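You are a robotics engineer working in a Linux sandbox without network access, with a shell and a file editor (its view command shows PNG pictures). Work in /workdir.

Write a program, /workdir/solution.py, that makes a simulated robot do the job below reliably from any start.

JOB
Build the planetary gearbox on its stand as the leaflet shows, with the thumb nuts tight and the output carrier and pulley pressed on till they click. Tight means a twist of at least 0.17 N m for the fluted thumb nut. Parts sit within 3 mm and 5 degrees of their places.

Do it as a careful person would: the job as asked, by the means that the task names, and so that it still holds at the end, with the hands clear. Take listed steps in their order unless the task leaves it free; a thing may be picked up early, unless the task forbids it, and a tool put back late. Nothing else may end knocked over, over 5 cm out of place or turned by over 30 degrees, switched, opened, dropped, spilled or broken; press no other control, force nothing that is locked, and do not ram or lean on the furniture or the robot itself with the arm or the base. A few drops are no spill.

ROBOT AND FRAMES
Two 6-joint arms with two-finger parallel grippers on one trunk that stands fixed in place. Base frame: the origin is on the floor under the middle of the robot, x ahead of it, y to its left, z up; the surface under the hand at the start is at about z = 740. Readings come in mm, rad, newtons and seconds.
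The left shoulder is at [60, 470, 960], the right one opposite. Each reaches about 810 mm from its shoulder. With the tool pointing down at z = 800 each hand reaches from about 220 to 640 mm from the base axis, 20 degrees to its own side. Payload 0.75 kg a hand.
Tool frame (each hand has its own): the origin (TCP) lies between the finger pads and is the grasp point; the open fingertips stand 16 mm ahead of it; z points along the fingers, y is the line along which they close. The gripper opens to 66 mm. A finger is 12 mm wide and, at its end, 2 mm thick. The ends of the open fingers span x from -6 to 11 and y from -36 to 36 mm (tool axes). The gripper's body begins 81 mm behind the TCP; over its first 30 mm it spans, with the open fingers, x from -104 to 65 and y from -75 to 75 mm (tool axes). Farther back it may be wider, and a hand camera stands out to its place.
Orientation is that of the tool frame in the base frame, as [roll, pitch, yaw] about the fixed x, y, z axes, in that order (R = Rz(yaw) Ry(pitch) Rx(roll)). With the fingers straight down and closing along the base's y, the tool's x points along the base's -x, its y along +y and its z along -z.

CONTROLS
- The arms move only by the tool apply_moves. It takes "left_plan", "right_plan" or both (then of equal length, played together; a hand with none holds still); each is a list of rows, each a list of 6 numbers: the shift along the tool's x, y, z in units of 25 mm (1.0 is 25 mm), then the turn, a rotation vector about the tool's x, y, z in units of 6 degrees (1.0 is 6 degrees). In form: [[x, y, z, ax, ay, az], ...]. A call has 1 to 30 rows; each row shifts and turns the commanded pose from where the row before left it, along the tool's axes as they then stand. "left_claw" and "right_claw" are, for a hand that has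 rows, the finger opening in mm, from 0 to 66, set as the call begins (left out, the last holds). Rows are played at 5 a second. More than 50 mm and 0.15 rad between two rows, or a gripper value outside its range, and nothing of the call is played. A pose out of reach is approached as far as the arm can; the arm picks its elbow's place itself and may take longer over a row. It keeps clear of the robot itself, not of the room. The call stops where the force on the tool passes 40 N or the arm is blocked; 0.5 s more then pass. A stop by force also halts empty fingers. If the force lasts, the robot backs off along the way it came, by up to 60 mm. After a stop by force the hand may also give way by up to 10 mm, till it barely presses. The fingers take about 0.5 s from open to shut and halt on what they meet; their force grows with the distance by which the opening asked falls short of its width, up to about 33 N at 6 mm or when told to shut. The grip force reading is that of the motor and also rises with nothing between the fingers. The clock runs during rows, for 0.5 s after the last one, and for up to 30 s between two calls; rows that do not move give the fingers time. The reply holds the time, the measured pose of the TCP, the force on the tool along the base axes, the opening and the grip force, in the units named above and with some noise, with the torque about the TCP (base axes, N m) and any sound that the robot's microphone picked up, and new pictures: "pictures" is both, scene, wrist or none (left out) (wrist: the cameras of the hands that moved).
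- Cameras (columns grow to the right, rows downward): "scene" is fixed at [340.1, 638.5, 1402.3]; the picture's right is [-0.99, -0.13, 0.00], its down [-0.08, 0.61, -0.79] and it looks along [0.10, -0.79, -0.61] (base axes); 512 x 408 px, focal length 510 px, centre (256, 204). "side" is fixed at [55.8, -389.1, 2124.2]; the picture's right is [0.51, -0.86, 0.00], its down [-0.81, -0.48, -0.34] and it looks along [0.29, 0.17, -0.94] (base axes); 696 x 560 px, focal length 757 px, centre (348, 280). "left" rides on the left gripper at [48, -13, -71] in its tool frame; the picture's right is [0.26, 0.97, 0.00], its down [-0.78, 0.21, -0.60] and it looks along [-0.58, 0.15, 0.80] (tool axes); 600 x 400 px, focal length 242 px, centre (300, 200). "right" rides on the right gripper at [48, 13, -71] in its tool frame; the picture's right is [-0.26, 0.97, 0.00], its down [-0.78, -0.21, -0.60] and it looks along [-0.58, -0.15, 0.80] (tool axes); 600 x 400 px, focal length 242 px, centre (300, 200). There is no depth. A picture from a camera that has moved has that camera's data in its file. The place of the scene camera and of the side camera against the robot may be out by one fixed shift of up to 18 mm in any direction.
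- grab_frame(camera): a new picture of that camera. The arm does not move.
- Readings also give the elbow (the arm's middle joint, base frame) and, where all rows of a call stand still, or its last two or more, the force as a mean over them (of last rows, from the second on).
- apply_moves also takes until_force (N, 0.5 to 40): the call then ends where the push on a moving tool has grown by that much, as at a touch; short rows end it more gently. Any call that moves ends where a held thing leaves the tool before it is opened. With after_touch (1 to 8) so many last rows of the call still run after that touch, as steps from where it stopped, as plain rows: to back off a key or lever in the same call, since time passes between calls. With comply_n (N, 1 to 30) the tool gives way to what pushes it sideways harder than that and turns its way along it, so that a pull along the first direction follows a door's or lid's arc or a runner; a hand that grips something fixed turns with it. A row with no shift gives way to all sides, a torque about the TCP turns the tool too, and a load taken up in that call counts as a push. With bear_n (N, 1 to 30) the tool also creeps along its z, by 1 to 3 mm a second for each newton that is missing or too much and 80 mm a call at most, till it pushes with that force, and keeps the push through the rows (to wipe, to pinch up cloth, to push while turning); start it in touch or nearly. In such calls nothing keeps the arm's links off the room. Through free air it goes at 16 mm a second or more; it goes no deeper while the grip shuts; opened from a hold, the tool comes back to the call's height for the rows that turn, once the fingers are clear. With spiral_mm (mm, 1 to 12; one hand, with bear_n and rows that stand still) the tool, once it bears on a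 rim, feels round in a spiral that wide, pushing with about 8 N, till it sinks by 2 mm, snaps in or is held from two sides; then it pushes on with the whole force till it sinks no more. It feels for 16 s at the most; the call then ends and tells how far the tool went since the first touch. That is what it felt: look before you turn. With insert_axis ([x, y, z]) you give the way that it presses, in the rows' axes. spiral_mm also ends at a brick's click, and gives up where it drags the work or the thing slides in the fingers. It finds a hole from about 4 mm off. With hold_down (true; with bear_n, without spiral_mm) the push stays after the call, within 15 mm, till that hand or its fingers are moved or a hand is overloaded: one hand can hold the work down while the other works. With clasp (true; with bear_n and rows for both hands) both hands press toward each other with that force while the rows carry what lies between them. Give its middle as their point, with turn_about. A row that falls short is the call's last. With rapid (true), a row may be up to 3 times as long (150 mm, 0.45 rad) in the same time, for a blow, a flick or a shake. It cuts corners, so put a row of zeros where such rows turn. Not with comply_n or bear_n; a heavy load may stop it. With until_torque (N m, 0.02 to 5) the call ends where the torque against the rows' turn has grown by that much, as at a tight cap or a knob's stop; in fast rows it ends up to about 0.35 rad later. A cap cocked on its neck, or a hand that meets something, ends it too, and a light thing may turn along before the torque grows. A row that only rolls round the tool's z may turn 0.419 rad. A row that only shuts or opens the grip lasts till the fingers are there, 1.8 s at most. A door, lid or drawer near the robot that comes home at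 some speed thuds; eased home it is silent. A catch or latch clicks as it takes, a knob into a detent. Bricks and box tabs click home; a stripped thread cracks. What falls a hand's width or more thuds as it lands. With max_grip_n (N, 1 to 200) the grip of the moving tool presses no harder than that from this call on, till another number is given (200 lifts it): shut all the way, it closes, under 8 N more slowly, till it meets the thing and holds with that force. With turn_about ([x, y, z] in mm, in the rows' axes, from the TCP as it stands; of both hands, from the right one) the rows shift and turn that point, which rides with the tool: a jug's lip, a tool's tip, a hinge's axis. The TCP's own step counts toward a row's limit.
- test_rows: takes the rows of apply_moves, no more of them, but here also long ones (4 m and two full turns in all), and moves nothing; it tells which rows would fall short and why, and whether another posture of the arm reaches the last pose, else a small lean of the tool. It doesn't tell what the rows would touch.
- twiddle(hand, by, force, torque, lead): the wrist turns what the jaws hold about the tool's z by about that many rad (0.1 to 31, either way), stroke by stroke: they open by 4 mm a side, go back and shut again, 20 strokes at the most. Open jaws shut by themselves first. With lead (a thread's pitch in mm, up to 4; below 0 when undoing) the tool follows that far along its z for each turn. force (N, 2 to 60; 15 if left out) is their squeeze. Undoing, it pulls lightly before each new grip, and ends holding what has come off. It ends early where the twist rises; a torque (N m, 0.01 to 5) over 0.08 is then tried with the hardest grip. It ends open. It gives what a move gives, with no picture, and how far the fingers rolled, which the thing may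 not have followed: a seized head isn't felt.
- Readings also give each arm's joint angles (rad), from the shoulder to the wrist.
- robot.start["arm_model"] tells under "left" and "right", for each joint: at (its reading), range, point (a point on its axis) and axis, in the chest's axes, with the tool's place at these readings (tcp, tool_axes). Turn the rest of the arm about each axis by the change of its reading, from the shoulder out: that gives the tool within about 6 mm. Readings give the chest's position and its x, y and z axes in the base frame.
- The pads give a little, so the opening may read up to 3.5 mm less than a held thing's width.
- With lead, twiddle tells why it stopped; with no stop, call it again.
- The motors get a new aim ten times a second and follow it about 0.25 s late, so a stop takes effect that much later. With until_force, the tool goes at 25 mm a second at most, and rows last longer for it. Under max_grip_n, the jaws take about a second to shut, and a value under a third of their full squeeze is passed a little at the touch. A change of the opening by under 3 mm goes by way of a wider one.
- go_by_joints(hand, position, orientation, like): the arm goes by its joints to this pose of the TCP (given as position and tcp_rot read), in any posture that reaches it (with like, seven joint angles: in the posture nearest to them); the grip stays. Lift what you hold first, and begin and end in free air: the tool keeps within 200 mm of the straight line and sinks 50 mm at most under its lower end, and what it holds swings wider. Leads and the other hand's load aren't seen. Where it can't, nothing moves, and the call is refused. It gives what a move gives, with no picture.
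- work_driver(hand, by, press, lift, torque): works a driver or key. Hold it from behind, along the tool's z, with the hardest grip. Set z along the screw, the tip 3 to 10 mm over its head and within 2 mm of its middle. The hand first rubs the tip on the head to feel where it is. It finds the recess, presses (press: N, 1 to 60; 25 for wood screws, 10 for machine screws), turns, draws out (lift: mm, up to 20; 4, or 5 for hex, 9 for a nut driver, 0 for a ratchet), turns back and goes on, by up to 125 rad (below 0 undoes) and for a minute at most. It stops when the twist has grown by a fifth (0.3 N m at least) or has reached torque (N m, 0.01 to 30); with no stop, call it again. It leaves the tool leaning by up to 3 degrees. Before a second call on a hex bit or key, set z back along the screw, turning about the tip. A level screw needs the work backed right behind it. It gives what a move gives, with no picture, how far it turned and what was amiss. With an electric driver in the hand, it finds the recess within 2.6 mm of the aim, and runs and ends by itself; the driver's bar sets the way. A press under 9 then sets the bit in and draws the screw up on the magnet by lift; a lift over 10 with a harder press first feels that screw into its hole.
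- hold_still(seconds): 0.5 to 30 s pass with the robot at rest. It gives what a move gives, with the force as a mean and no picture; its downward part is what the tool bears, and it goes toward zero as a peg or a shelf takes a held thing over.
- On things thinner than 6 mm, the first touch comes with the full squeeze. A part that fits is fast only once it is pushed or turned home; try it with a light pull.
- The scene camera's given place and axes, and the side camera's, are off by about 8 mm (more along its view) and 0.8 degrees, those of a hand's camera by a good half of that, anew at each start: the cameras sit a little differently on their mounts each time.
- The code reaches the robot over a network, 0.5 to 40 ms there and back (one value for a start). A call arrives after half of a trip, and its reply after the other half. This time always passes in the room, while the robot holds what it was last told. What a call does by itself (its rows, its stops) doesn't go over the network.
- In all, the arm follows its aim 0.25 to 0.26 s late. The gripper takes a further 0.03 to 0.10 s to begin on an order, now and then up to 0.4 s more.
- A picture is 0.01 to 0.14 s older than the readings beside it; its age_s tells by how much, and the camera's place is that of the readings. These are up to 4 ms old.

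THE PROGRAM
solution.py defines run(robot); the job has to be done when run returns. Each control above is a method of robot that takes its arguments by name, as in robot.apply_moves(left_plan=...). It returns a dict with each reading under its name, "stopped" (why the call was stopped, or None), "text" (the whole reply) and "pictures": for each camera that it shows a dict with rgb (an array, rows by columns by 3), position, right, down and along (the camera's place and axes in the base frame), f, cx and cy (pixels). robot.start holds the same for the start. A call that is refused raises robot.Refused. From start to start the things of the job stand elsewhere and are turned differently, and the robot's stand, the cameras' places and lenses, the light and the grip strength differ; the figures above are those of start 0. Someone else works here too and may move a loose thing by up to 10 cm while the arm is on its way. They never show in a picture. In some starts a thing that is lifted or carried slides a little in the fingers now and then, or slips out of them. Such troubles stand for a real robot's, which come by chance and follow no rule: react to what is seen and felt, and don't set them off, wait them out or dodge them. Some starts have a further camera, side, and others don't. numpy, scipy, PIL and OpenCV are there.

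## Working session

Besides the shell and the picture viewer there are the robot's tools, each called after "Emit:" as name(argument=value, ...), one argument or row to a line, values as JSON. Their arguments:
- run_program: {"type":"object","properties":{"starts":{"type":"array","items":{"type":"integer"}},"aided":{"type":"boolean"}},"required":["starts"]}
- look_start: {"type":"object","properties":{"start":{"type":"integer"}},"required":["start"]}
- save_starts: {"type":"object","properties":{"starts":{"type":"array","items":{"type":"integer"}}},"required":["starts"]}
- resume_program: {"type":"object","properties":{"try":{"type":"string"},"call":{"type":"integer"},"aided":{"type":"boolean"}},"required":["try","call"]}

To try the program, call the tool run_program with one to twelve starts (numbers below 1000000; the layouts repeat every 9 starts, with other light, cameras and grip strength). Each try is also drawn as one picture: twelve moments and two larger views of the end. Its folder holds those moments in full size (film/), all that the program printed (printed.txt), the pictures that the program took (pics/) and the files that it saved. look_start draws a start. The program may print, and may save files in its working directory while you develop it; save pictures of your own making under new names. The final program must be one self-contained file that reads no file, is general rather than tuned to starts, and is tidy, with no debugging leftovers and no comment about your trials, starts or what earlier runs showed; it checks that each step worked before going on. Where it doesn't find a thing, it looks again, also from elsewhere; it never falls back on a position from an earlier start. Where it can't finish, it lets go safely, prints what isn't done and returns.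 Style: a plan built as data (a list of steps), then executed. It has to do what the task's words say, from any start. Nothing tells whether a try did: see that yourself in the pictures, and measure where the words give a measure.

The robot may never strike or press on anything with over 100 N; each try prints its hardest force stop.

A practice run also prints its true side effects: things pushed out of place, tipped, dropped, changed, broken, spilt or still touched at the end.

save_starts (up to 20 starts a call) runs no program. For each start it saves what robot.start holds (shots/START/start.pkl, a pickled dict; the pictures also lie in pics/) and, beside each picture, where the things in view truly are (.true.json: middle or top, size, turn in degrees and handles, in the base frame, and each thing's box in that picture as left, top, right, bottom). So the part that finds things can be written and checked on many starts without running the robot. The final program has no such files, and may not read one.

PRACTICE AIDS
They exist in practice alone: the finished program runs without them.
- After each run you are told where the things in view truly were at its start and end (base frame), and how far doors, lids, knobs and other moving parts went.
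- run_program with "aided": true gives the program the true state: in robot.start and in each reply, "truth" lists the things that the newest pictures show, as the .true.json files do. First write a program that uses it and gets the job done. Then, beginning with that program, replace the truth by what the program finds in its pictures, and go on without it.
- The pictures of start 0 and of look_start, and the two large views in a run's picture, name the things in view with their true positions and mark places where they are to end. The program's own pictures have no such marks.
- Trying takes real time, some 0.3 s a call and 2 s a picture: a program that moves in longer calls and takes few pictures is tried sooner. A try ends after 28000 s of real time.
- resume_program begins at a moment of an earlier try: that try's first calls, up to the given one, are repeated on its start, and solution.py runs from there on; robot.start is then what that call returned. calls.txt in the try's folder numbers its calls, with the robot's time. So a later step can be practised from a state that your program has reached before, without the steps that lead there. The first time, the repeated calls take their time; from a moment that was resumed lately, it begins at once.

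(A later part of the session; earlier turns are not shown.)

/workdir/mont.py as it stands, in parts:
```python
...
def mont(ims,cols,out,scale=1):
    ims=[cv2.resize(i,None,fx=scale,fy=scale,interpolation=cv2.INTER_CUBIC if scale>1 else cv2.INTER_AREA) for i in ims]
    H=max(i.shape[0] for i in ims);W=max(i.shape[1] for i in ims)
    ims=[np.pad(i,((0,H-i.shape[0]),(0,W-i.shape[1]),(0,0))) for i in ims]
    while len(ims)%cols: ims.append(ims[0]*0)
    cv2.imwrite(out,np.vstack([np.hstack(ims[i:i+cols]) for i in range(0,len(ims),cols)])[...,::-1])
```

View /workdir/v/a.png

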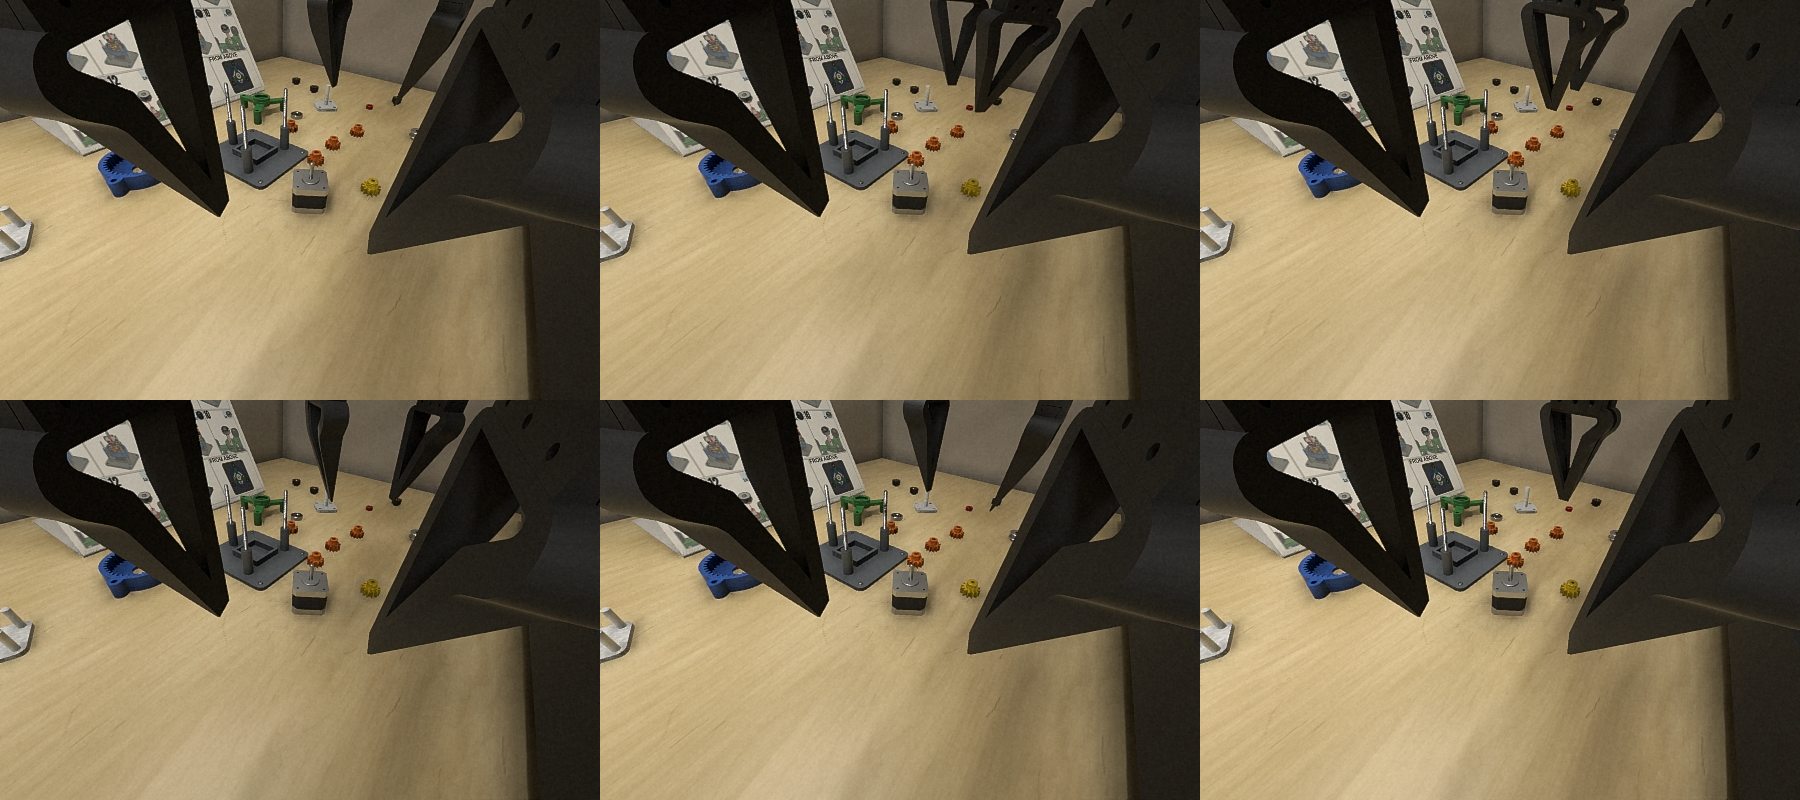

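```bash
cd /workdir; cat > kin0.py <<'E'
import numpy as np
from scipy.spatial.transform import Rotation as Rot
def Rz(a): c,s=np.cos(a),np.sin(a); return np.array([[c,-s,0],[s,c,0],[0,0,1.]])
def Ry(a): c,s=np.cos(a),np.sin(a); return np.array([[c,0,s],[0,1.,0],[-s,0,c]])
def Rx(a): c,s=np.cos(a),np.sin(a); return np.array([[1.,0,0],[0,c,-s],[0,s,c]])
SH={'left':np.array([60,470,960.]),'right':np.array([60,-470,960.])}
L1,L2,L3,OFF=np.hypot(300,60),300.,199.7,np.arctan2(60,300)
def fk(h,q):
    A=Rz(q[0]);B=A@Ry(q[1]+q[2]);R=B@Rz(q[3])@Ry(q[4])@Rz(q[5])
    return SH[h]+L1*(A@Ry(q[1]+OFF))[:,2]+L2*B[:,2]+L3*R[:,2],R
def ik(h,p,R,near):
    w=p-L3*R[:,2]-SH[h];d=np.linalg.norm(w)
    q0=np.arctan2(w[1],w[0]);e=np.pi-np.arccos(np.clip((L1*L1+L2*L2-d*d)/(2*L1*L2),-1,1))
    q1=np.arccos(w[2]/d)-np.arctan2(L2*np.sin(e),L1+L2*np.cos(e))-OFF;q2=e+OFF
    M=(Rz(q0)@Ry(q1+q2)).T@R
    a=np.array([np.arctan2(M[1,2],M[0,2]),np.arccos(np.clip(M[2,2],-1,1)),np.arctan2(M[2,1],-M[2,0])])
    c=[a,np.array([a[0]+np.pi,-a[1],a[2]+np.pi])]
    c=[near[3:]+(x-near[3:]+np.pi)%(2*np.pi)-np.pi for x in c]
    return np.r_[q0,q1,q2,min(c,key=lambda x:np.abs(x-near[3:]).sum())]
def qread(r,h):
    q=np.array(r[h+'_joint angles'])[[0,1,3,4,5,6]]
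    return q*([-1,1,1,-1,1,-1] if h=='left' else 1)
def pose(r,h): return np.array(r[h+'_position']),Rot.from_euler('xyz',r[h+'_tcp_rot']).as_matrix()
def jac(h,q):
    p,R=fk(h,q);J=np.zeros((6,6))
    for i in range(6):
        d=np.zeros(6);d[i]=1e-6;p2,R2=fk(h,q+d);J[:3,i]=(p2-p)/1e-6;J[3:,i]=Rot.from_matrix(R2@R.T).as_rotvec()/1e-6
    return J
E
python3 -c "
import pickle;from kin0 import *
np.set_printoptions(suppress=True,linewidth=200,precision=2)
L=pickle.load(open('runs/006_start0/log.pkl','rb'))
for h in('left','right'):
    E=np.array([np.r_[fk(h,qread(l,h))[0]-pose(l,h)[0],1000*Rot.from_matrix(fk(h,qread(l,h))[1]@pose(l,h)[1].T).as_rotvec()] for l in L]);print(h,E.mean(0),E.std(0))
prev=None
for l in L[:27]+L[88:]:
    h=l['hand'];q=qread(l,h);qc=ik(h,*l['cmd'],q)
    J=jac(h,q);tau=J.T@np.r_[np.array(l[h+'_contact_force'])/1000,l[h+'_torque']]
    if h=='left' and 'grip' in l['tag'] or 'gap' in l['tag']:continue
    print(h[0],q,(qc-q)*1000,tau)
"; grep -n "short\|reach" runs/006_start0/printed.txt | head -4 | cut -c1-400
```

```text
left [ 0.18 -0.09 -0.16  1.03  0.74 -0.38] [0.16 0.19 0.33 0.86 0.86 0.9 ]
right [ 0.3   0.08 -0.18 -0.38  0.58  0.61] [0.28 0.35 0.34 0.97 0.96 1.23]
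l [-0.92  0.33  1.72 -0.1   0.85  0.36] [  1.91 -15.78   3.92  -0.85   4.55   0.71] [ 0.1   0.16 -1.22 -0.02 -0.81  0.  ]
r [ 0.86  0.56  1.33 -0.01  1.26 -0.7 ] [  6.9    4.31 -12.88   5.     0.17  -1.89] [0.04 0.37 1.03 0.01 0.64 0.01]
r [ 0.87  0.57  1.31 -0.01  1.27  0.08] [ 1.9  -2.69  3.12  9.   -6.83  1.51] [-0.06 -0.24 -0.16 -0.02  0.03  0.02]
r [ 0.87  0.57  1.31 -0.01  1.26  0.87] [ 1.9  -4.69  3.12  7.   -3.83  3.9 ] [-0.94  0.23  0.68 -0.35  0.38  0.01]
r [ 0.87  0.57  1.31 -0.01  1.26  1.66] [-0.1  -4.69  6.12  7.   -4.83 -3.7 ] [-0.1  -0.35 -0.09 -0.04  0.1  -0.02]
r [ 0.87  0.57  1.31 -0.01  1.26  2.44] [-0.1  -6.69  6.12  9.   -3.83  1.7 ] [ 0.42 -0.34 -0.55  0.13 -0.2   0.01]
r [ 0.87  0.57  1.31 -0.01  1.27  0.87] [ -0.1   -6.69  10.12   5.   -10.83  -3.1 ] [-0.06  0.49  1.1  -0.06  0.59 -0.01]
l [-0.48 -0.06  2.07  0.05  0.79 -0.17] [ -3.65  -7.4   -0.6   17.79   6.77 -12.13] [-0.13  0.2  -0.6  -0.02 -0.5   0.01]
r [ 0.45 -0.52  2.76 -0.06  0.3   0.07] [-19.12  -7.22  10.19  56.    -6.24 -66.  ] [ 0.07 -0.03 -0.67 -0.01 -0.29 -0.01]
r [ 0.43  0.34  2.05 -0.    0.91  0.  ] [-4.18  9.18 -8.32  1.67  6.27 -5.16] [0.14 0.08 0.61 0.1  0.27 0.03]
r [ 0.43  0.16  2.37  0.    0.45 -0.01] [ -2.16 -16.18  17.72   0.32 -14.47  -0.92] [-0.08  0.13 -0.61  0.02 -0.3   0.03]
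r [ 0.73  0.1   2.62 -1.47  0.38  2.21] [-2.56  3.02 12.62 -7.72 -4.28  4.93] [-0.09 -0.16 -0.17 -0.   -0.01  0.03]
r [ 0.44  0.05  2.7  -3.04  0.13  3.05] [ -17.84   -3.84   12.82 -130.75   13.05  114.98] [ 0.02  0.06 -0.57 -0.01  0.16 -0.  ]
r [ 0.44  0.05  2.7  -3.06  0.14  3.06] [ -314.22    52.32   -85.67 -1770.77   244.77  1020.66] [-0.04  0.28 -0.25  0.04  0.01  0.04]
l [-0.46  0.43  1.65 -0.04  0.46  0.03] [ -0.43   8.18 -14.61  38.    -0.84 -28.  ] [ 0.36 -0.38  0.5   0.05  0.39 -0.01]
l [-0.45  0.96  0.83 -0.02  1.18  0.01] [ -0.69  12.6  -23.45  18.67   8.9  -10.17] [-0.3   0.75  1.39 -0.13  1.01  0.  ]
l [-0.32  0.75  1.37 -0.53  0.68  1.01] [  2.92 -26.34   2.54  17.27  -0.47  -4.87] [ 0.32  0.67 -0.26  0.06 -0.44  0.  ]
l [-0.46  0.68  1.5  -0.03  0.46  0.02] [  0.99 -27.99   8.32  27.52  -3.34 -15.21] [-0.01  0.59 -0.58 -0.06 -0.4  -0.04]
l [-0.59  0.72  1.39  0.49  0.67 -0.99] [ -1.14   8.91 -15.    22.89  11.65 -13.94] [ 0.28  0.19  0.94 -0.08  0.54 -0.01]
l [-0.47  0.58  1.8   0.23  0.06 -0.26] [  12.18  -23.98   17.14 -183.55  -21.58  208.8 ] [-0.28  0.52 -0.53  0.02 -0.21  0.02]
l [-0.64  0.78  1.01 -0.    0.75 -0.02] [ -0.44  -8.63  17.36   0.   -20.    24.  ] [ 0.93 -0.16  0.86  0.22  0.7   0.02]
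l [-0.51  1.14  0.52 -0.35  1.08  0.73] [ -2.84 -38.03  70.69  -7.13 -41.84  40.99] [-0.5   0.47  1.19  0.05  1.28  0.06]
l [-0.63  1.08  0.73 -0.01  0.84 -0.01] [ -3.09 -54.3   58.55   8.76 -37.26  14.46] [-0.31 -0.01 -0.8  -0.08 -0.75 -0.  ]
l [-0.76  1.16  0.43  0.33  1.14 -0.75] [ -3.72 -45.55 143.81  27.14 -83.17 -13.66] [ 0.34 -0.04  1.25 -0.04  1.86 -0.01]
l [-0.64  0.86  1.25  0.01  0.33 -0.03] [ -0.37 -37.71  33.63  -2.64 -27.36  27.41] [-0.33  0.08 -1.02  0.03 -0.57  0.06]
43:['right_elbow: [199.8, -359.2, 1208.0]', "right hand out of reach, approached as far as the arm can: row 3 (row 3: the arm can't take that pose from this posture; short by 6.0 mm and 0.105 rad)", "right joints allow a turn about the tool's z of: [2.967, -3.491]"]
57:['right_elbow: [218.0, -413.0, 1216.1]', "right hand out of reach, approached as far as the arm can: row 5 (row 5: the arm can't take that pose from this posture; short by 5.0 mm and 0.087 rad)", "right joints allow a turn about the tool's z of: [2.793, -3.665]"]
89:['right_elbow: [356.1, -417.8, 1018.9]', 'right hand out of reach, approached as far as the arm can: row 6 (row 6: the arm is stretched; short by 15.0 mm and 0.105 rad)', "right joints allow a turn about the tool's z of: [2.967, -2.967]"]
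99:['right_elbow: [230.1, -453.0, 1214.0]', "right hand out of reach, approached as far as the arm can: row 4 (row 4: the arm can't take that pose from this posture; short by 8.0 mm and 0.105 rad)", "right joints allow a turn about the tool's z of: [5.061, -1.571]"]
```

```bash
cd /workdir; cat kin0.py > lib0.py; cat >> lib0.py <<'E'
import pickle
np.set_printoptions(suppress=True,linewidth=200,precision=2)
DOWN=np.diag([-1.,1,-1])
def lean(yaw,tilt,flip=False): return Rz(np.radians(yaw))@Ry(-np.radians(tilt))@DOWN@Rz(np.pi*flip)
def reach(h,p,R): return np.linalg.norm(np.array(p)-199.7*R[:,2]-SH[h])
def row(a,b): return list(a[1].T@(b[0]-a[0])/25)+list(np.degrees(Rot.from_matrix(a[1].T@b[1]).as_rotvec())/6)
def qfine(r,h):
    q=qread(r,h);p,R=pose(r,h);p2,R2=fk(h,q);J=jac(h,q)
    A=np.vstack([J[:3]/.07,J[3:]/.0005,np.eye(6)/.0005]);b=np.r_[(p-p2)/.07,Rot.from_matrix(R@R2.T).as_rotvec()/.0005,np.zeros(6)]
    return q+np.linalg.lstsq(A,b,rcond=None)[0]
LOG=[]
class Arm:
    def __init__(s,robot,h):
        s.robot,s.h,s.r=robot,h,robot.start
        s.qc=qread(s.r,h)
    def log(s,r,tag):
        s.r=r;s.q=qfine(r,s.h);LOG.append(dict(r,tag=tag,hand=s.h,qc=s.qc.copy(),q=s.q))
        if r['stopped'] or 'short' in r['text']: print(len(LOG),tag,r['stopped'],[x for x in r['text'].split('\n') if 'short' in x])
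    def jump(s,p,R,tag='',q7=0):
        p=np.array(p,float);q=ik(s.h,p,R,np.array([0,0,0,0,1,q7]))
        like=q*([-1,1,1,-1,1,-1] if s.h=='left' else 1)
        r=s.robot.go_by_joints(hand=s.h,position=list(p),orientation=list(Rot.from_matrix(R).as_euler('xyz')),like=[like[0],like[1],0.,*like[2:]])
        s.qc=q;s.log(r,tag)
    def qs(s,qs,tag='',**k):
        rows=[];a=fk(s.h,s.qc)
        for q in qs: b=fk(s.h,q);rows.append(row(a,b));a=b
        r=s.robot.apply_moves(**{s.h+'_plan':rows},**k);s.qc=np.array(qs[-1]);s.log(r,tag)
    def pic(s,tag,cam=None):
        r=s.robot.grab_frame(camera=cam or s.h);LOG.append(dict(s.r,pictures=r['pictures'],truth=r.get('truth'),tag=tag,hand=s.h,qc=s.qc.copy(),q=s.q))
def save(): pickle.dump(LOG,open('log.pkl','wb'))
E
cat lib0.py > solution.py; cat >> solution.py <<'E'
def run(robot):
    L,R=Arm(robot,'left'),Arm(robot,'right')
    L.jump([400,300,950],lean(-20,10))
    print(L.r['text'])
    R.jump([585,-40,920],lean(39,42));print(R.r['clock'],(R.qc-R.q)*1e3)
    q0=R.qc.copy();A=np.array([12,40,30,25,25,25])/1e3
    for t in np.r_[np.arange(0,1,.05),np.arange(1,-1,-.05),np.arange(-1,1,.05),np.arange(1,0,-.05)]:
        R.qs([q0+A*t],'ramp')
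    for k in range(6):
        R.qs([q0+A*(-1)**k*1.5]*3,'away')
        R.qs([q0+A*a for a in (1,1,-.9,-.9,.8,.8,-.7,-.7,.6,.6,-.5,-.5,.4,.4,-.3,-.3,.2,.2,-.1,-.1,0)],'dither');print('dither',(R.qc-R.q)*1e3)
    for k in range(8):
        R.qs([q0+A*(-1)**k*(1+k//2)]*2,'away');print('away',(R.qc-R.q)*1e3)
        R.qs([q0],'back');print('back',(R.qc-R.q)*1e3)
        R.qs([q0]*3,'back');print('wait',(R.qc-R.q)*1e3)
    for k in range(3):
        t=R.r['clock'];R.jump([585+k,-40,920],lean(39,42));print('jump',R.r['clock']-t,(R.qc-R.q)*1e3)
    save()
E
```

```text
(no output)
```

Emit:
run_program(
  starts=[1],
)

```text
start 1: the program crashed; ended at 92 s after 123 calls; force stops 0; side effects: none; picture: runs/007_start1/film.png
truly, at the start (base frame, mm): sun gear middle [466.0, -68.0, 749.0], turned -94.0 degrees; bare stepper motor middle [391.0, 6.0, 771.0], turned -89.0 degrees; ring gear housing middle [695.0, 153.0, 751.0], turned -89.0 degrees; pinned planet carrier middle [466.0, 134.0, 755.0], turned -54.0 degrees; bearing bridge middle [657.0, -192.0, 758.0], turned -79.0 degrees; sealed bearing middle [733.0, -299.0, 744.0], turned -114.0 degrees; spacer collar middle [619.0, -384.0, 744.0], turned -124.0 degrees; planet gear middle [470.0, -131.0, 749.0], turned 84.0 degrees; planet gear middle [384.0, -215.0, 749.0], turned 109.0 degrees; planet gear middle [558.0, -133.0, 749.0], turned 38.0 degrees; planet gear middle [527.0, -227.0, 749.0], turned 108.0 degrees; output carrier middle [633.0, -305.0, 765.0], turned -61.0 degrees; belt pulley middle [494.0, -365.0, 748.0], turned -61.0 degrees; fluted thumb nut middle [747.0, -395.0, 748.0], turned -66.0 degrees; fluted thumb nut middle [628.0, -449.0, 748.0], turned -123.0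 degrees; fluted thumb nut middle [443.0, -391.0, 748.0], turned -114.0 degrees
truly, at the end (base frame, mm): sun gear middle [466.0, -68.0, 749.0], turned -94.0 degrees; bare stepper motor middle [391.0, 6.0, 771.0], turned -89.0 degrees; ring gear housing middle [695.0, 153.0, 751.0], turned -89.0 degrees; pinned planet carrier middle [466.0, 134.0, 755.0], turned -54.0 degrees; bearing bridge middle [657.0, -192.0, 758.0], turned -79.0 degrees; sealed bearing middle [733.0, -299.0, 744.0], turned -114.0 degrees; spacer collar middle [619.0, -384.0, 744.0], turned -124.0 degrees; planet gear middle [470.0, -131.0, 749.0], turned 84.0 degrees; planet gear middle [384.0, -215.0, 749.0], turned 109.0 degrees; planet gear middle [558.0, -133.0, 749.0], turned 38.0 degrees; planet gear middle [527.0, -227.0, 749.0], turned 108.0 degrees; output carrier middle [633.0, -305.0, 765.0], turned -61.0 degrees; belt pulley middle [494.0, -365.0, 748.0], turned -61.0 degrees; fluted thumb nut middle [747.0, -395.0, 748.0], turned -66.0 degrees; fluted thumb nut middle [628.0, -449.0, 748.0], turned -123.0 degrees; fluted thumb nut middle [443.0, -391.0, 748.0], turned -114.0 degrees
clock: 2.6
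left_position: [398.9, 299.7, 940.4]
left_tcp_rot: [3.14, 0.145, 2.796]
left_contact_force: [3.0, -1.4, 0.6]
left_torque: [0.07, 0.07, 0.0]
left_finger_gap: 66.0
left_gripper_force: 0.1
left_joint angles: [0.476, 0.052, 0.0, 1.923, -0.023, 1.023, 0.141]
left_elbow: [127.1, 436.0, 1256.1]
right_position: [384.4, -403.5, 1084.6]
right_tcp_rot: [-3.136, -0.012, -3.14]
right_contact_force: [0.8, 0.4, 0.1]
right_torque: [0.02, 0.08, 0.0]
right_finger_gap: 66.0
right_gripper_force: 0.0
right_joint angles: [0.204, -0.082, 0.0, 1.585, -0.003, 1.653, 0.202]
right_elbow: [94.0, -463.1, 1264.0]
chest position: [0.1, 0.1, 960.0]
chest axes: [[1.0, 0.0, 0.0], [0.0, 1.0, 0.0], [0.0, 0.0, 1.0]]
4.5 [ -1.83  -8.42 -15.95  -3.64  -8.91  -1.01]
Traceback (most recent call last):
  File "solution.py", line 68, in run
    R.qs([q0+A*(-1)**k*1.5]*3,'away')
    ~~~~^^^^^^^^^^^^^^^^^^^^^^^^^^^^^
  File "solution.py", line 55, in qs
    r=s.robot.apply_moves(**{s.h+'_plan':rows},**k);s.qc=np.array(qs[-1]);s.log(r,tag)
Refused: row 1 steps farther than a row can; nothing moved
```

```bash
cd /workdir; python3 - <<'E'
s=open('lib0.py').read()
s=s.replace("""        for q in qs: b=fk(s.h,q);rows.append(row(a,b));a=b
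""","""        qa=s.qc
        for q in qs:
            w=row(a,fk(s.h,q));n=int(max(np.linalg.norm(w[:3])/1.7,np.linalg.norm(w[3:])/1.25))+1
            for i in range(n): b=fk(s.h,qa+(q-qa)*(i+1)/n);rows.append(row(a,b));a=b
            qa=q
""")
s+="""def run(robot):
    try: main(robot)
    finally: save()
"""
open('lib0.py','w').write(s)
t=open('solution.py').read();t=t[t.index('def run(robot)'):].replace('def run','def main').replace("    print(L.r['text'])\n","").replace("(1,1,-.9,-.9,.8,.8,-.7,-.7,.6,.6,-.5,-.5,.4,.4,-.3,-.3,.2,.2,-.1,-.1,0)","(.7,.7,-.6,-.6,.55,.55,-.5,-.5,.45,.45,-.4,-.4,.35,.35,-.3,-.3,.25,.25,-.2,-.2,0)")
open('solution.py','w').write(s+t)
E
```

```text
(no output)
```

Emit:
run_program(
  starts=[1],
  aided=true,
)

```text
start 1: the program ran to its end; ended at 168 s after 161 calls; force stops 0; side effects: none; picture: runs/008_start1/film.png
truly, at the start (base frame, mm): sun gear middle [466.0, -68.0, 749.0], turned -94.0 degrees; bare stepper motor middle [391.0, 6.0, 771.0], turned -89.0 degrees; ring gear housing middle [695.0, 153.0, 751.0], turned -89.0 degrees; pinned planet carrier middle [466.0, 134.0, 755.0], turned -54.0 degrees; bearing bridge middle [657.0, -192.0, 758.0], turned -79.0 degrees; sealed bearing middle [733.0, -299.0, 744.0], turned -114.0 degrees; spacer collar middle [619.0, -384.0, 744.0], turned -124.0 degrees; planet gear middle [470.0, -131.0, 749.0], turned 84.0 degrees; planet gear middle [384.0, -215.0, 749.0], turned 109.0 degrees; planet gear middle [558.0, -133.0, 749.0], turned 38.0 degrees; planet gear middle [527.0, -227.0, 749.0], turned 108.0 degrees; output carrier middle [633.0, -305.0, 765.0], turned -61.0 degrees; belt pulley middle [494.0, -365.0, 748.0], turned -61.0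 degrees; fluted thumb nut middle [747.0, -395.0, 748.0], turned -66.0 degrees; fluted thumb nut middle [628.0, -449.0, 748.0], turned -123.0 degrees; fluted thumb nut middle [443.0, -391.0, 748.0], turned -114.0 degrees
truly, at the end (base frame, mm): sun gear middle [466.0, -68.0, 749.0], turned -94.0 degrees; bare stepper motor middle [391.0, 6.0, 771.0], turned -89.0 degrees; ring gear housing middle [695.0, 153.0, 751.0], turned -89.0 degrees; pinned planet carrier middle [466.0, 134.0, 755.0], turned -54.0 degrees; bearing bridge middle [657.0, -192.0, 758.0], turned -79.0 degrees; sealed bearing middle [733.0, -299.0, 744.0], turned -114.0 degrees; spacer collar middle [619.0, -384.0, 744.0], turned -124.0 degrees; planet gear middle [470.0, -131.0, 749.0], turned 84.0 degrees; planet gear middle [384.0, -215.0, 749.0], turned 109.0 degrees; planet gear middle [558.0, -133.0, 749.0], turned 38.0 degrees; planet gear middle [527.0, -227.0, 749.0], turned 108.0 degrees; output carrier middle [633.0, -305.0, 765.0], turned -61.0 degrees; belt pulley middle [494.0, -365.0, 748.0], turned -61.0 degrees; fluted thumb nut middle [747.0, -395.0, 748.0], turned -66.0 degrees; fluted thumb nut middle [628.0, -449.0, 748.0], turned -123.0 degrees; fluted thumb nut middle [443.0, -391.0, 748.0], turned -114.0 degrees
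4.5 [ -0.72  -5.74 -19.07  -4.62  -7.46   1.57]
dither [ -0.63 -29.88 -10.69   3.67   3.35   0.88]
dither [  0.37 -20.88  -0.05   3.45  -7.56   1.78]
dither [ -0.61 -24.73   1.58  -3.14  -5.33   6.95]
dither [ -0.93 -29.07  -3.64   5.9   -1.39  -2.89]
dither [  0.71 -29.66  -2.14  -3.53   3.18   3.93]
dither [ -1.56 -22.11 -16.19  -3.09   8.59   2.65]
away [ 1.47 -4.77 -8.4   3.04  7.59 -0.24]
back [  0.45 -43.8  -18.33 -13.1   -1.75  11.16]
wait [  0.24 -42.43 -17.99 -13.13  -1.73  11.09]
away [ -2.07 -41.37 -16.84  -0.29  -2.85  -1.44]
back [  4.31 -12.54   5.15  -3.26   5.51   9.57]
wait [  4.54 -12.13   3.31  -5.02   5.14  10.01]
away [  3.82 -11.01  14.21   9.01  -4.33   2.07]
back [ -1.63 -46.55  -8.61  -6.75  -7.28   0.82]
wait [ -1.58 -45.51  -8.85  -6.73  -5.49   0.83]
away [ -2.06 -48.26  -5.22  -6.09  -5.07   1.92]
back [ 2.53 -8.53  2.84  3.83  1.45  4.27]
wait [ 2.38 -9.18 -2.15  3.82  1.1   4.23]
away [24.63 -0.54 21.59 15.61  8.73 23.25]
back [  1.63 -39.25 -17.01 -13.07  -5.34   8.15]
wait [  1.87 -38.39 -15.63 -13.02  -5.52   8.23]
away [ -2.38 -36.56 -23.44   3.92   5.11  -5.38]
back [  1.92 -12.54   1.56   1.48   8.57   8.1 ]
wait [  1.83 -14.06  -0.06   0.9    8.9    8.69]
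away [40.35 30.12 67.87 20.37 30.54 78.53]
back [  2.19 -56.5    8.85  -8.41 -12.24   6.66]
wait [  1.58 -53.45   9.04  -6.71 -10.25   5.74]
away [ -0.49 -49.28  -5.06  -8.92  -8.08   2.56]
back [-1.3  -8.41 -5.48  0.74  8.48 -2.77]
wait [-1.14 -8.23 -7.61 -3.41  7.08 -0.76]
jump 0.8000000000000114 [-1.26 -8.71 -7.04  1.75 -0.61 -0.67]
jump 0.6999999999999886 [ -2.23  -7.73 -13.72   3.13  -0.59  -2.6 ]
jump 0.6999999999999886 [ -3.45  -8.04 -16.44   4.75  -0.03  -4.69]
```

```bash
cd /workdir; cat > plot.py <<'E'
import cv2,numpy as np
def plot(series,W=500,H=330,title='',line=True):
    im=np.full((H,W,3),255,'u1');X=np.concatenate([s[0] for s in series]);Y=np.concatenate([s[1] for s in series])
    x0,x1,y0,y1=X.min(),X.max()+1e-9,Y.min(),Y.max()+1e-9
    C=[(220,0,0),(0,140,0),(0,0,220),(200,120,0),(150,0,150),(0,150,150)]
    f=lambda x,y:(int(50+(x-x0)/(x1-x0)*(W-60)),int(H-25-(y-y0)/(y1-y0)*(H-45)))
    for t in np.linspace(0,1,5):
        y=y0+t*(y1-y0);x=x0+t*(x1-x0)
        cv2.line(im,f(x0,y),f(x1,y),(225,)*3);cv2.putText(im,f'{y:.3g}',(2,f(x0,y)[1]+4),0,.4,(0,0,0))
        cv2.line(im,f(x,y0),f(x,y1),(225,)*3);cv2.putText(im,f'{x:.3g}',(f(x,y0)[0]-22,H-8),0,.4,(0,0,0))
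    for k,(x,y) in enumerate(series):
        P=[f(a,b) for a,b in zip(x,y)]
        for p in P: cv2.circle(im,p,2,C[k%6],-1)
        if line: cv2.polylines(im,[np.array(P)],False,C[k%6])
    cv2.putText(im,title,(55,13),0,.45,(0,0,0));return im
E
python3 -c "
import pickle;from mont import *;from plot import *
L=pickle.load(open('runs/008_start1/log.pkl','rb'))
r=[l for l in L if l['tag']=='ramp'];qc=np.array([l['qc'] for l in r])*1e3;q=np.array([l['q'] for l in r])*1e3
mont([plot([(qc[:,j]-qc[0,j],q[:,j]-qc[0,j])],title=f'joint {j}') for j in range(6)],3,'v/a.png')
"
```

```text
(no output)
```

View /workdir/v/a.png

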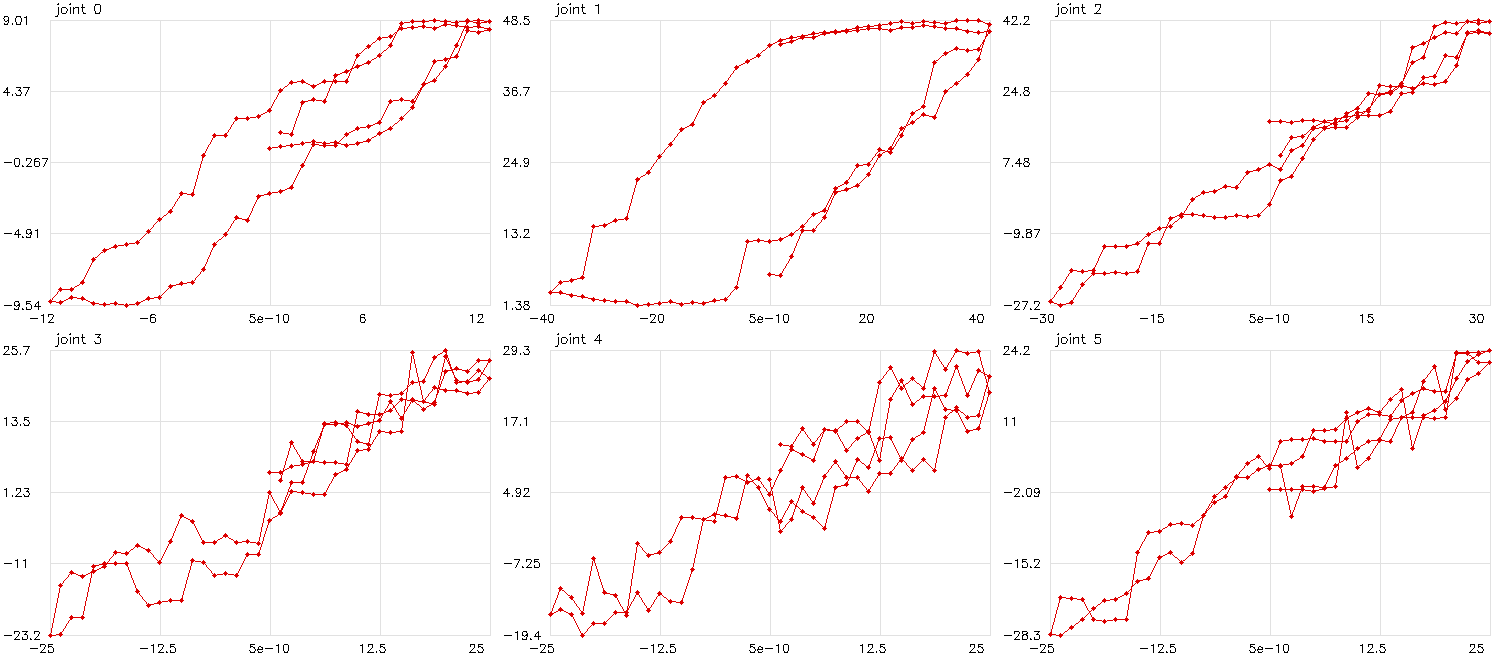

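```bash
cd /workdir; cat lib0.py > solution.py; cat >> solution.py <<'E'
def main(robot):
    L,R=Arm(robot,'left'),Arm(robot,'right')
    L.jump([330,170,960],lean(-80,25))
    for yaw in (90,45,0,-45,-90):
        R.jump([380,-70,830],lean(yaw,0));L.pic(f'grip {yaw}')
    R.jump([380,-70,950],lean(0,0))
    L.jump([400,300,950],lean(-20,10))
    for g in (0,10,20,30,40,50,66): R.qs([R.qc]*4,right_claw=g);R.pic(f'gap {g}')
    def views(A,name,c,top,dist=105,V=((0,-10),(0,10),(-30,28),(0,28),(30,28),(0,40))):
        c=np.array(c,float)
        az=np.degrees(np.arctan2(c[1]-SH[A.h][1],c[0]-60))
        A.jump([c[0]-60*np.cos(np.radians(az)),c[1]-60*np.sin(np.radians(az)),930],lean(az,30))
        for dy,t in V:
            Rm=lean(az+dy,t)
            sg=1 if A.h=='right' else -1
            for d in range(dist,300,5):
                p=c-Rm@(np.array([48,13*sg,-71])+d*np.array([-.3,-.08*sg,.95]))
                if p[2]>top+42 and reach(A.h,p,Rm)<597: break
            else: continue
            A.jump(p,Rm);A.pic(f'{name} {dy} {t} {d}')
    views(R,'pulley',[342,-339,748],756)
    views(R,'sun',[351,-125,749],760)
    views(R,'planet',[440,-275,749],760)
    views(R,'collar',[474,-424,744],750)
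    views(R,'nut',[435,-505,748],756)
    views(R,'out',[557,-354,760],785)
    views(R,'bearing',[575,-262,744],765)
    views(R,'bridge',[654,-227,760],780)
    views(R,'motor',[408,-50,771],800)
    views(R,'stand',[535,-94,771],845,V=((0,0),(0,10),(-40,20),(0,20),(40,20),(0,35),(-60,25),(60,25)))
    R.jump([400,-300,950],lean(10,10))
    views(L,'carrier',[616,197,750],770)
    views(L,'ring',[639,43,750],770)
E
```

```text
(no output)
```

Emit:
run_program(
  starts=[0],
  aided=true,
)

```text
start 0: the program ran to its end; ended at 161 s after 174 calls; force stops 0; side effects: none; picture: runs/009_start0/film.png
truly, at the start (base frame, mm): sun gear middle [351.0, -125.0, 749.0], turned -113.0 degrees; bare stepper motor middle [408.0, -50.0, 771.0], turned -55.0 degrees; ring gear housing middle [639.0, 43.0, 751.0], turned -88.0 degrees; pinned planet carrier middle [616.0, 197.0, 755.0], turned -69.0 degrees; bearing bridge middle [654.0, -227.0, 758.0], turned -88.0 degrees; sealed bearing middle [575.0, -262.0, 744.0], turned -115.0 degrees; spacer collar middle [474.0, -424.0, 744.0], turned -96.0 degrees; planet gear middle [453.0, -200.0, 749.0], turned 68.0 degrees; planet gear middle [440.0, -275.0, 749.0], turned 150.0 degrees; planet gear middle [450.0, -138.0, 749.0], turned 18.0 degrees; planet gear middle [548.0, -204.0, 749.0], turned 87.0 degrees; output carrier middle [557.0, -354.0, 765.0], turned -91.0 degrees; belt pulley middle [342.0, -339.0, 748.0], turned -108.0 degrees; fluted thumb nut middle [633.0, -425.0, 748.0], turned -78.0 degrees; fluted thumb nut middle [706.0, -447.0, 748.0], turned -114.0 degrees; fluted thumb nut middle [435.0, -505.0, 748.0], turned -64.0 degrees
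truly, at the end (base frame, mm): sun gear middle [351.0, -125.0, 749.0], turned -113.0 degrees; bare stepper motor middle [408.0, -50.0, 771.0], turned -55.0 degrees; ring gear housing middle [639.0, 43.0, 751.0], turned -88.0 degrees; pinned planet carrier middle [616.0, 197.0, 755.0], turned -69.0 degrees; bearing bridge middle [654.0, -227.0, 758.0], turned -88.0 degrees; sealed bearing middle [575.0, -262.0, 744.0], turned -115.0 degrees; spacer collar middle [474.0, -424.0, 744.0], turned -96.0 degrees; planet gear middle [453.0, -200.0, 749.0], turned 68.0 degrees; planet gear middle [440.0, -275.0, 749.0], turned 150.0 degrees; planet gear middle [450.0, -138.0, 749.0], turned 18.0 degrees; planet gear middle [548.0, -204.0, 749.0], turned 87.0 degrees; output carrier middle [557.0, -354.0, 765.0], turned -91.0 degrees; belt pulley middle [342.0, -339.0, 748.0], turned -108.0 degrees; fluted thumb nut middle [633.0, -425.0, 748.0], turned -78.0 degrees; fluted thumb nut middle [706.0, -447.0, 748.0], turned -114.0 degrees; fluted thumb nut middle [435.0, -505.0, 748.0], turned -64.0 degrees
```

```bash
cd /workdir; python3 -c "
import pickle;from mont import *
L=pickle.load(open('runs/009_start0/log.pkl','rb'))
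mont([l['pictures']['left']['rgb'][::-1,::-1] for l in L if l['tag'].startswith('grip')]+[l['pictures']['right']['rgb'][::-1,::-1] for l in L if l['tag'] in('gap 0','gap 20','gap 40','gap 66')],3,'v/a.png')
mont([l['pictures']['right']['rgb'][::-1,::-1] for l in L if l['tag'].startswith('stand')],3,'v/b.png')
"
```

```text
(no output)
```

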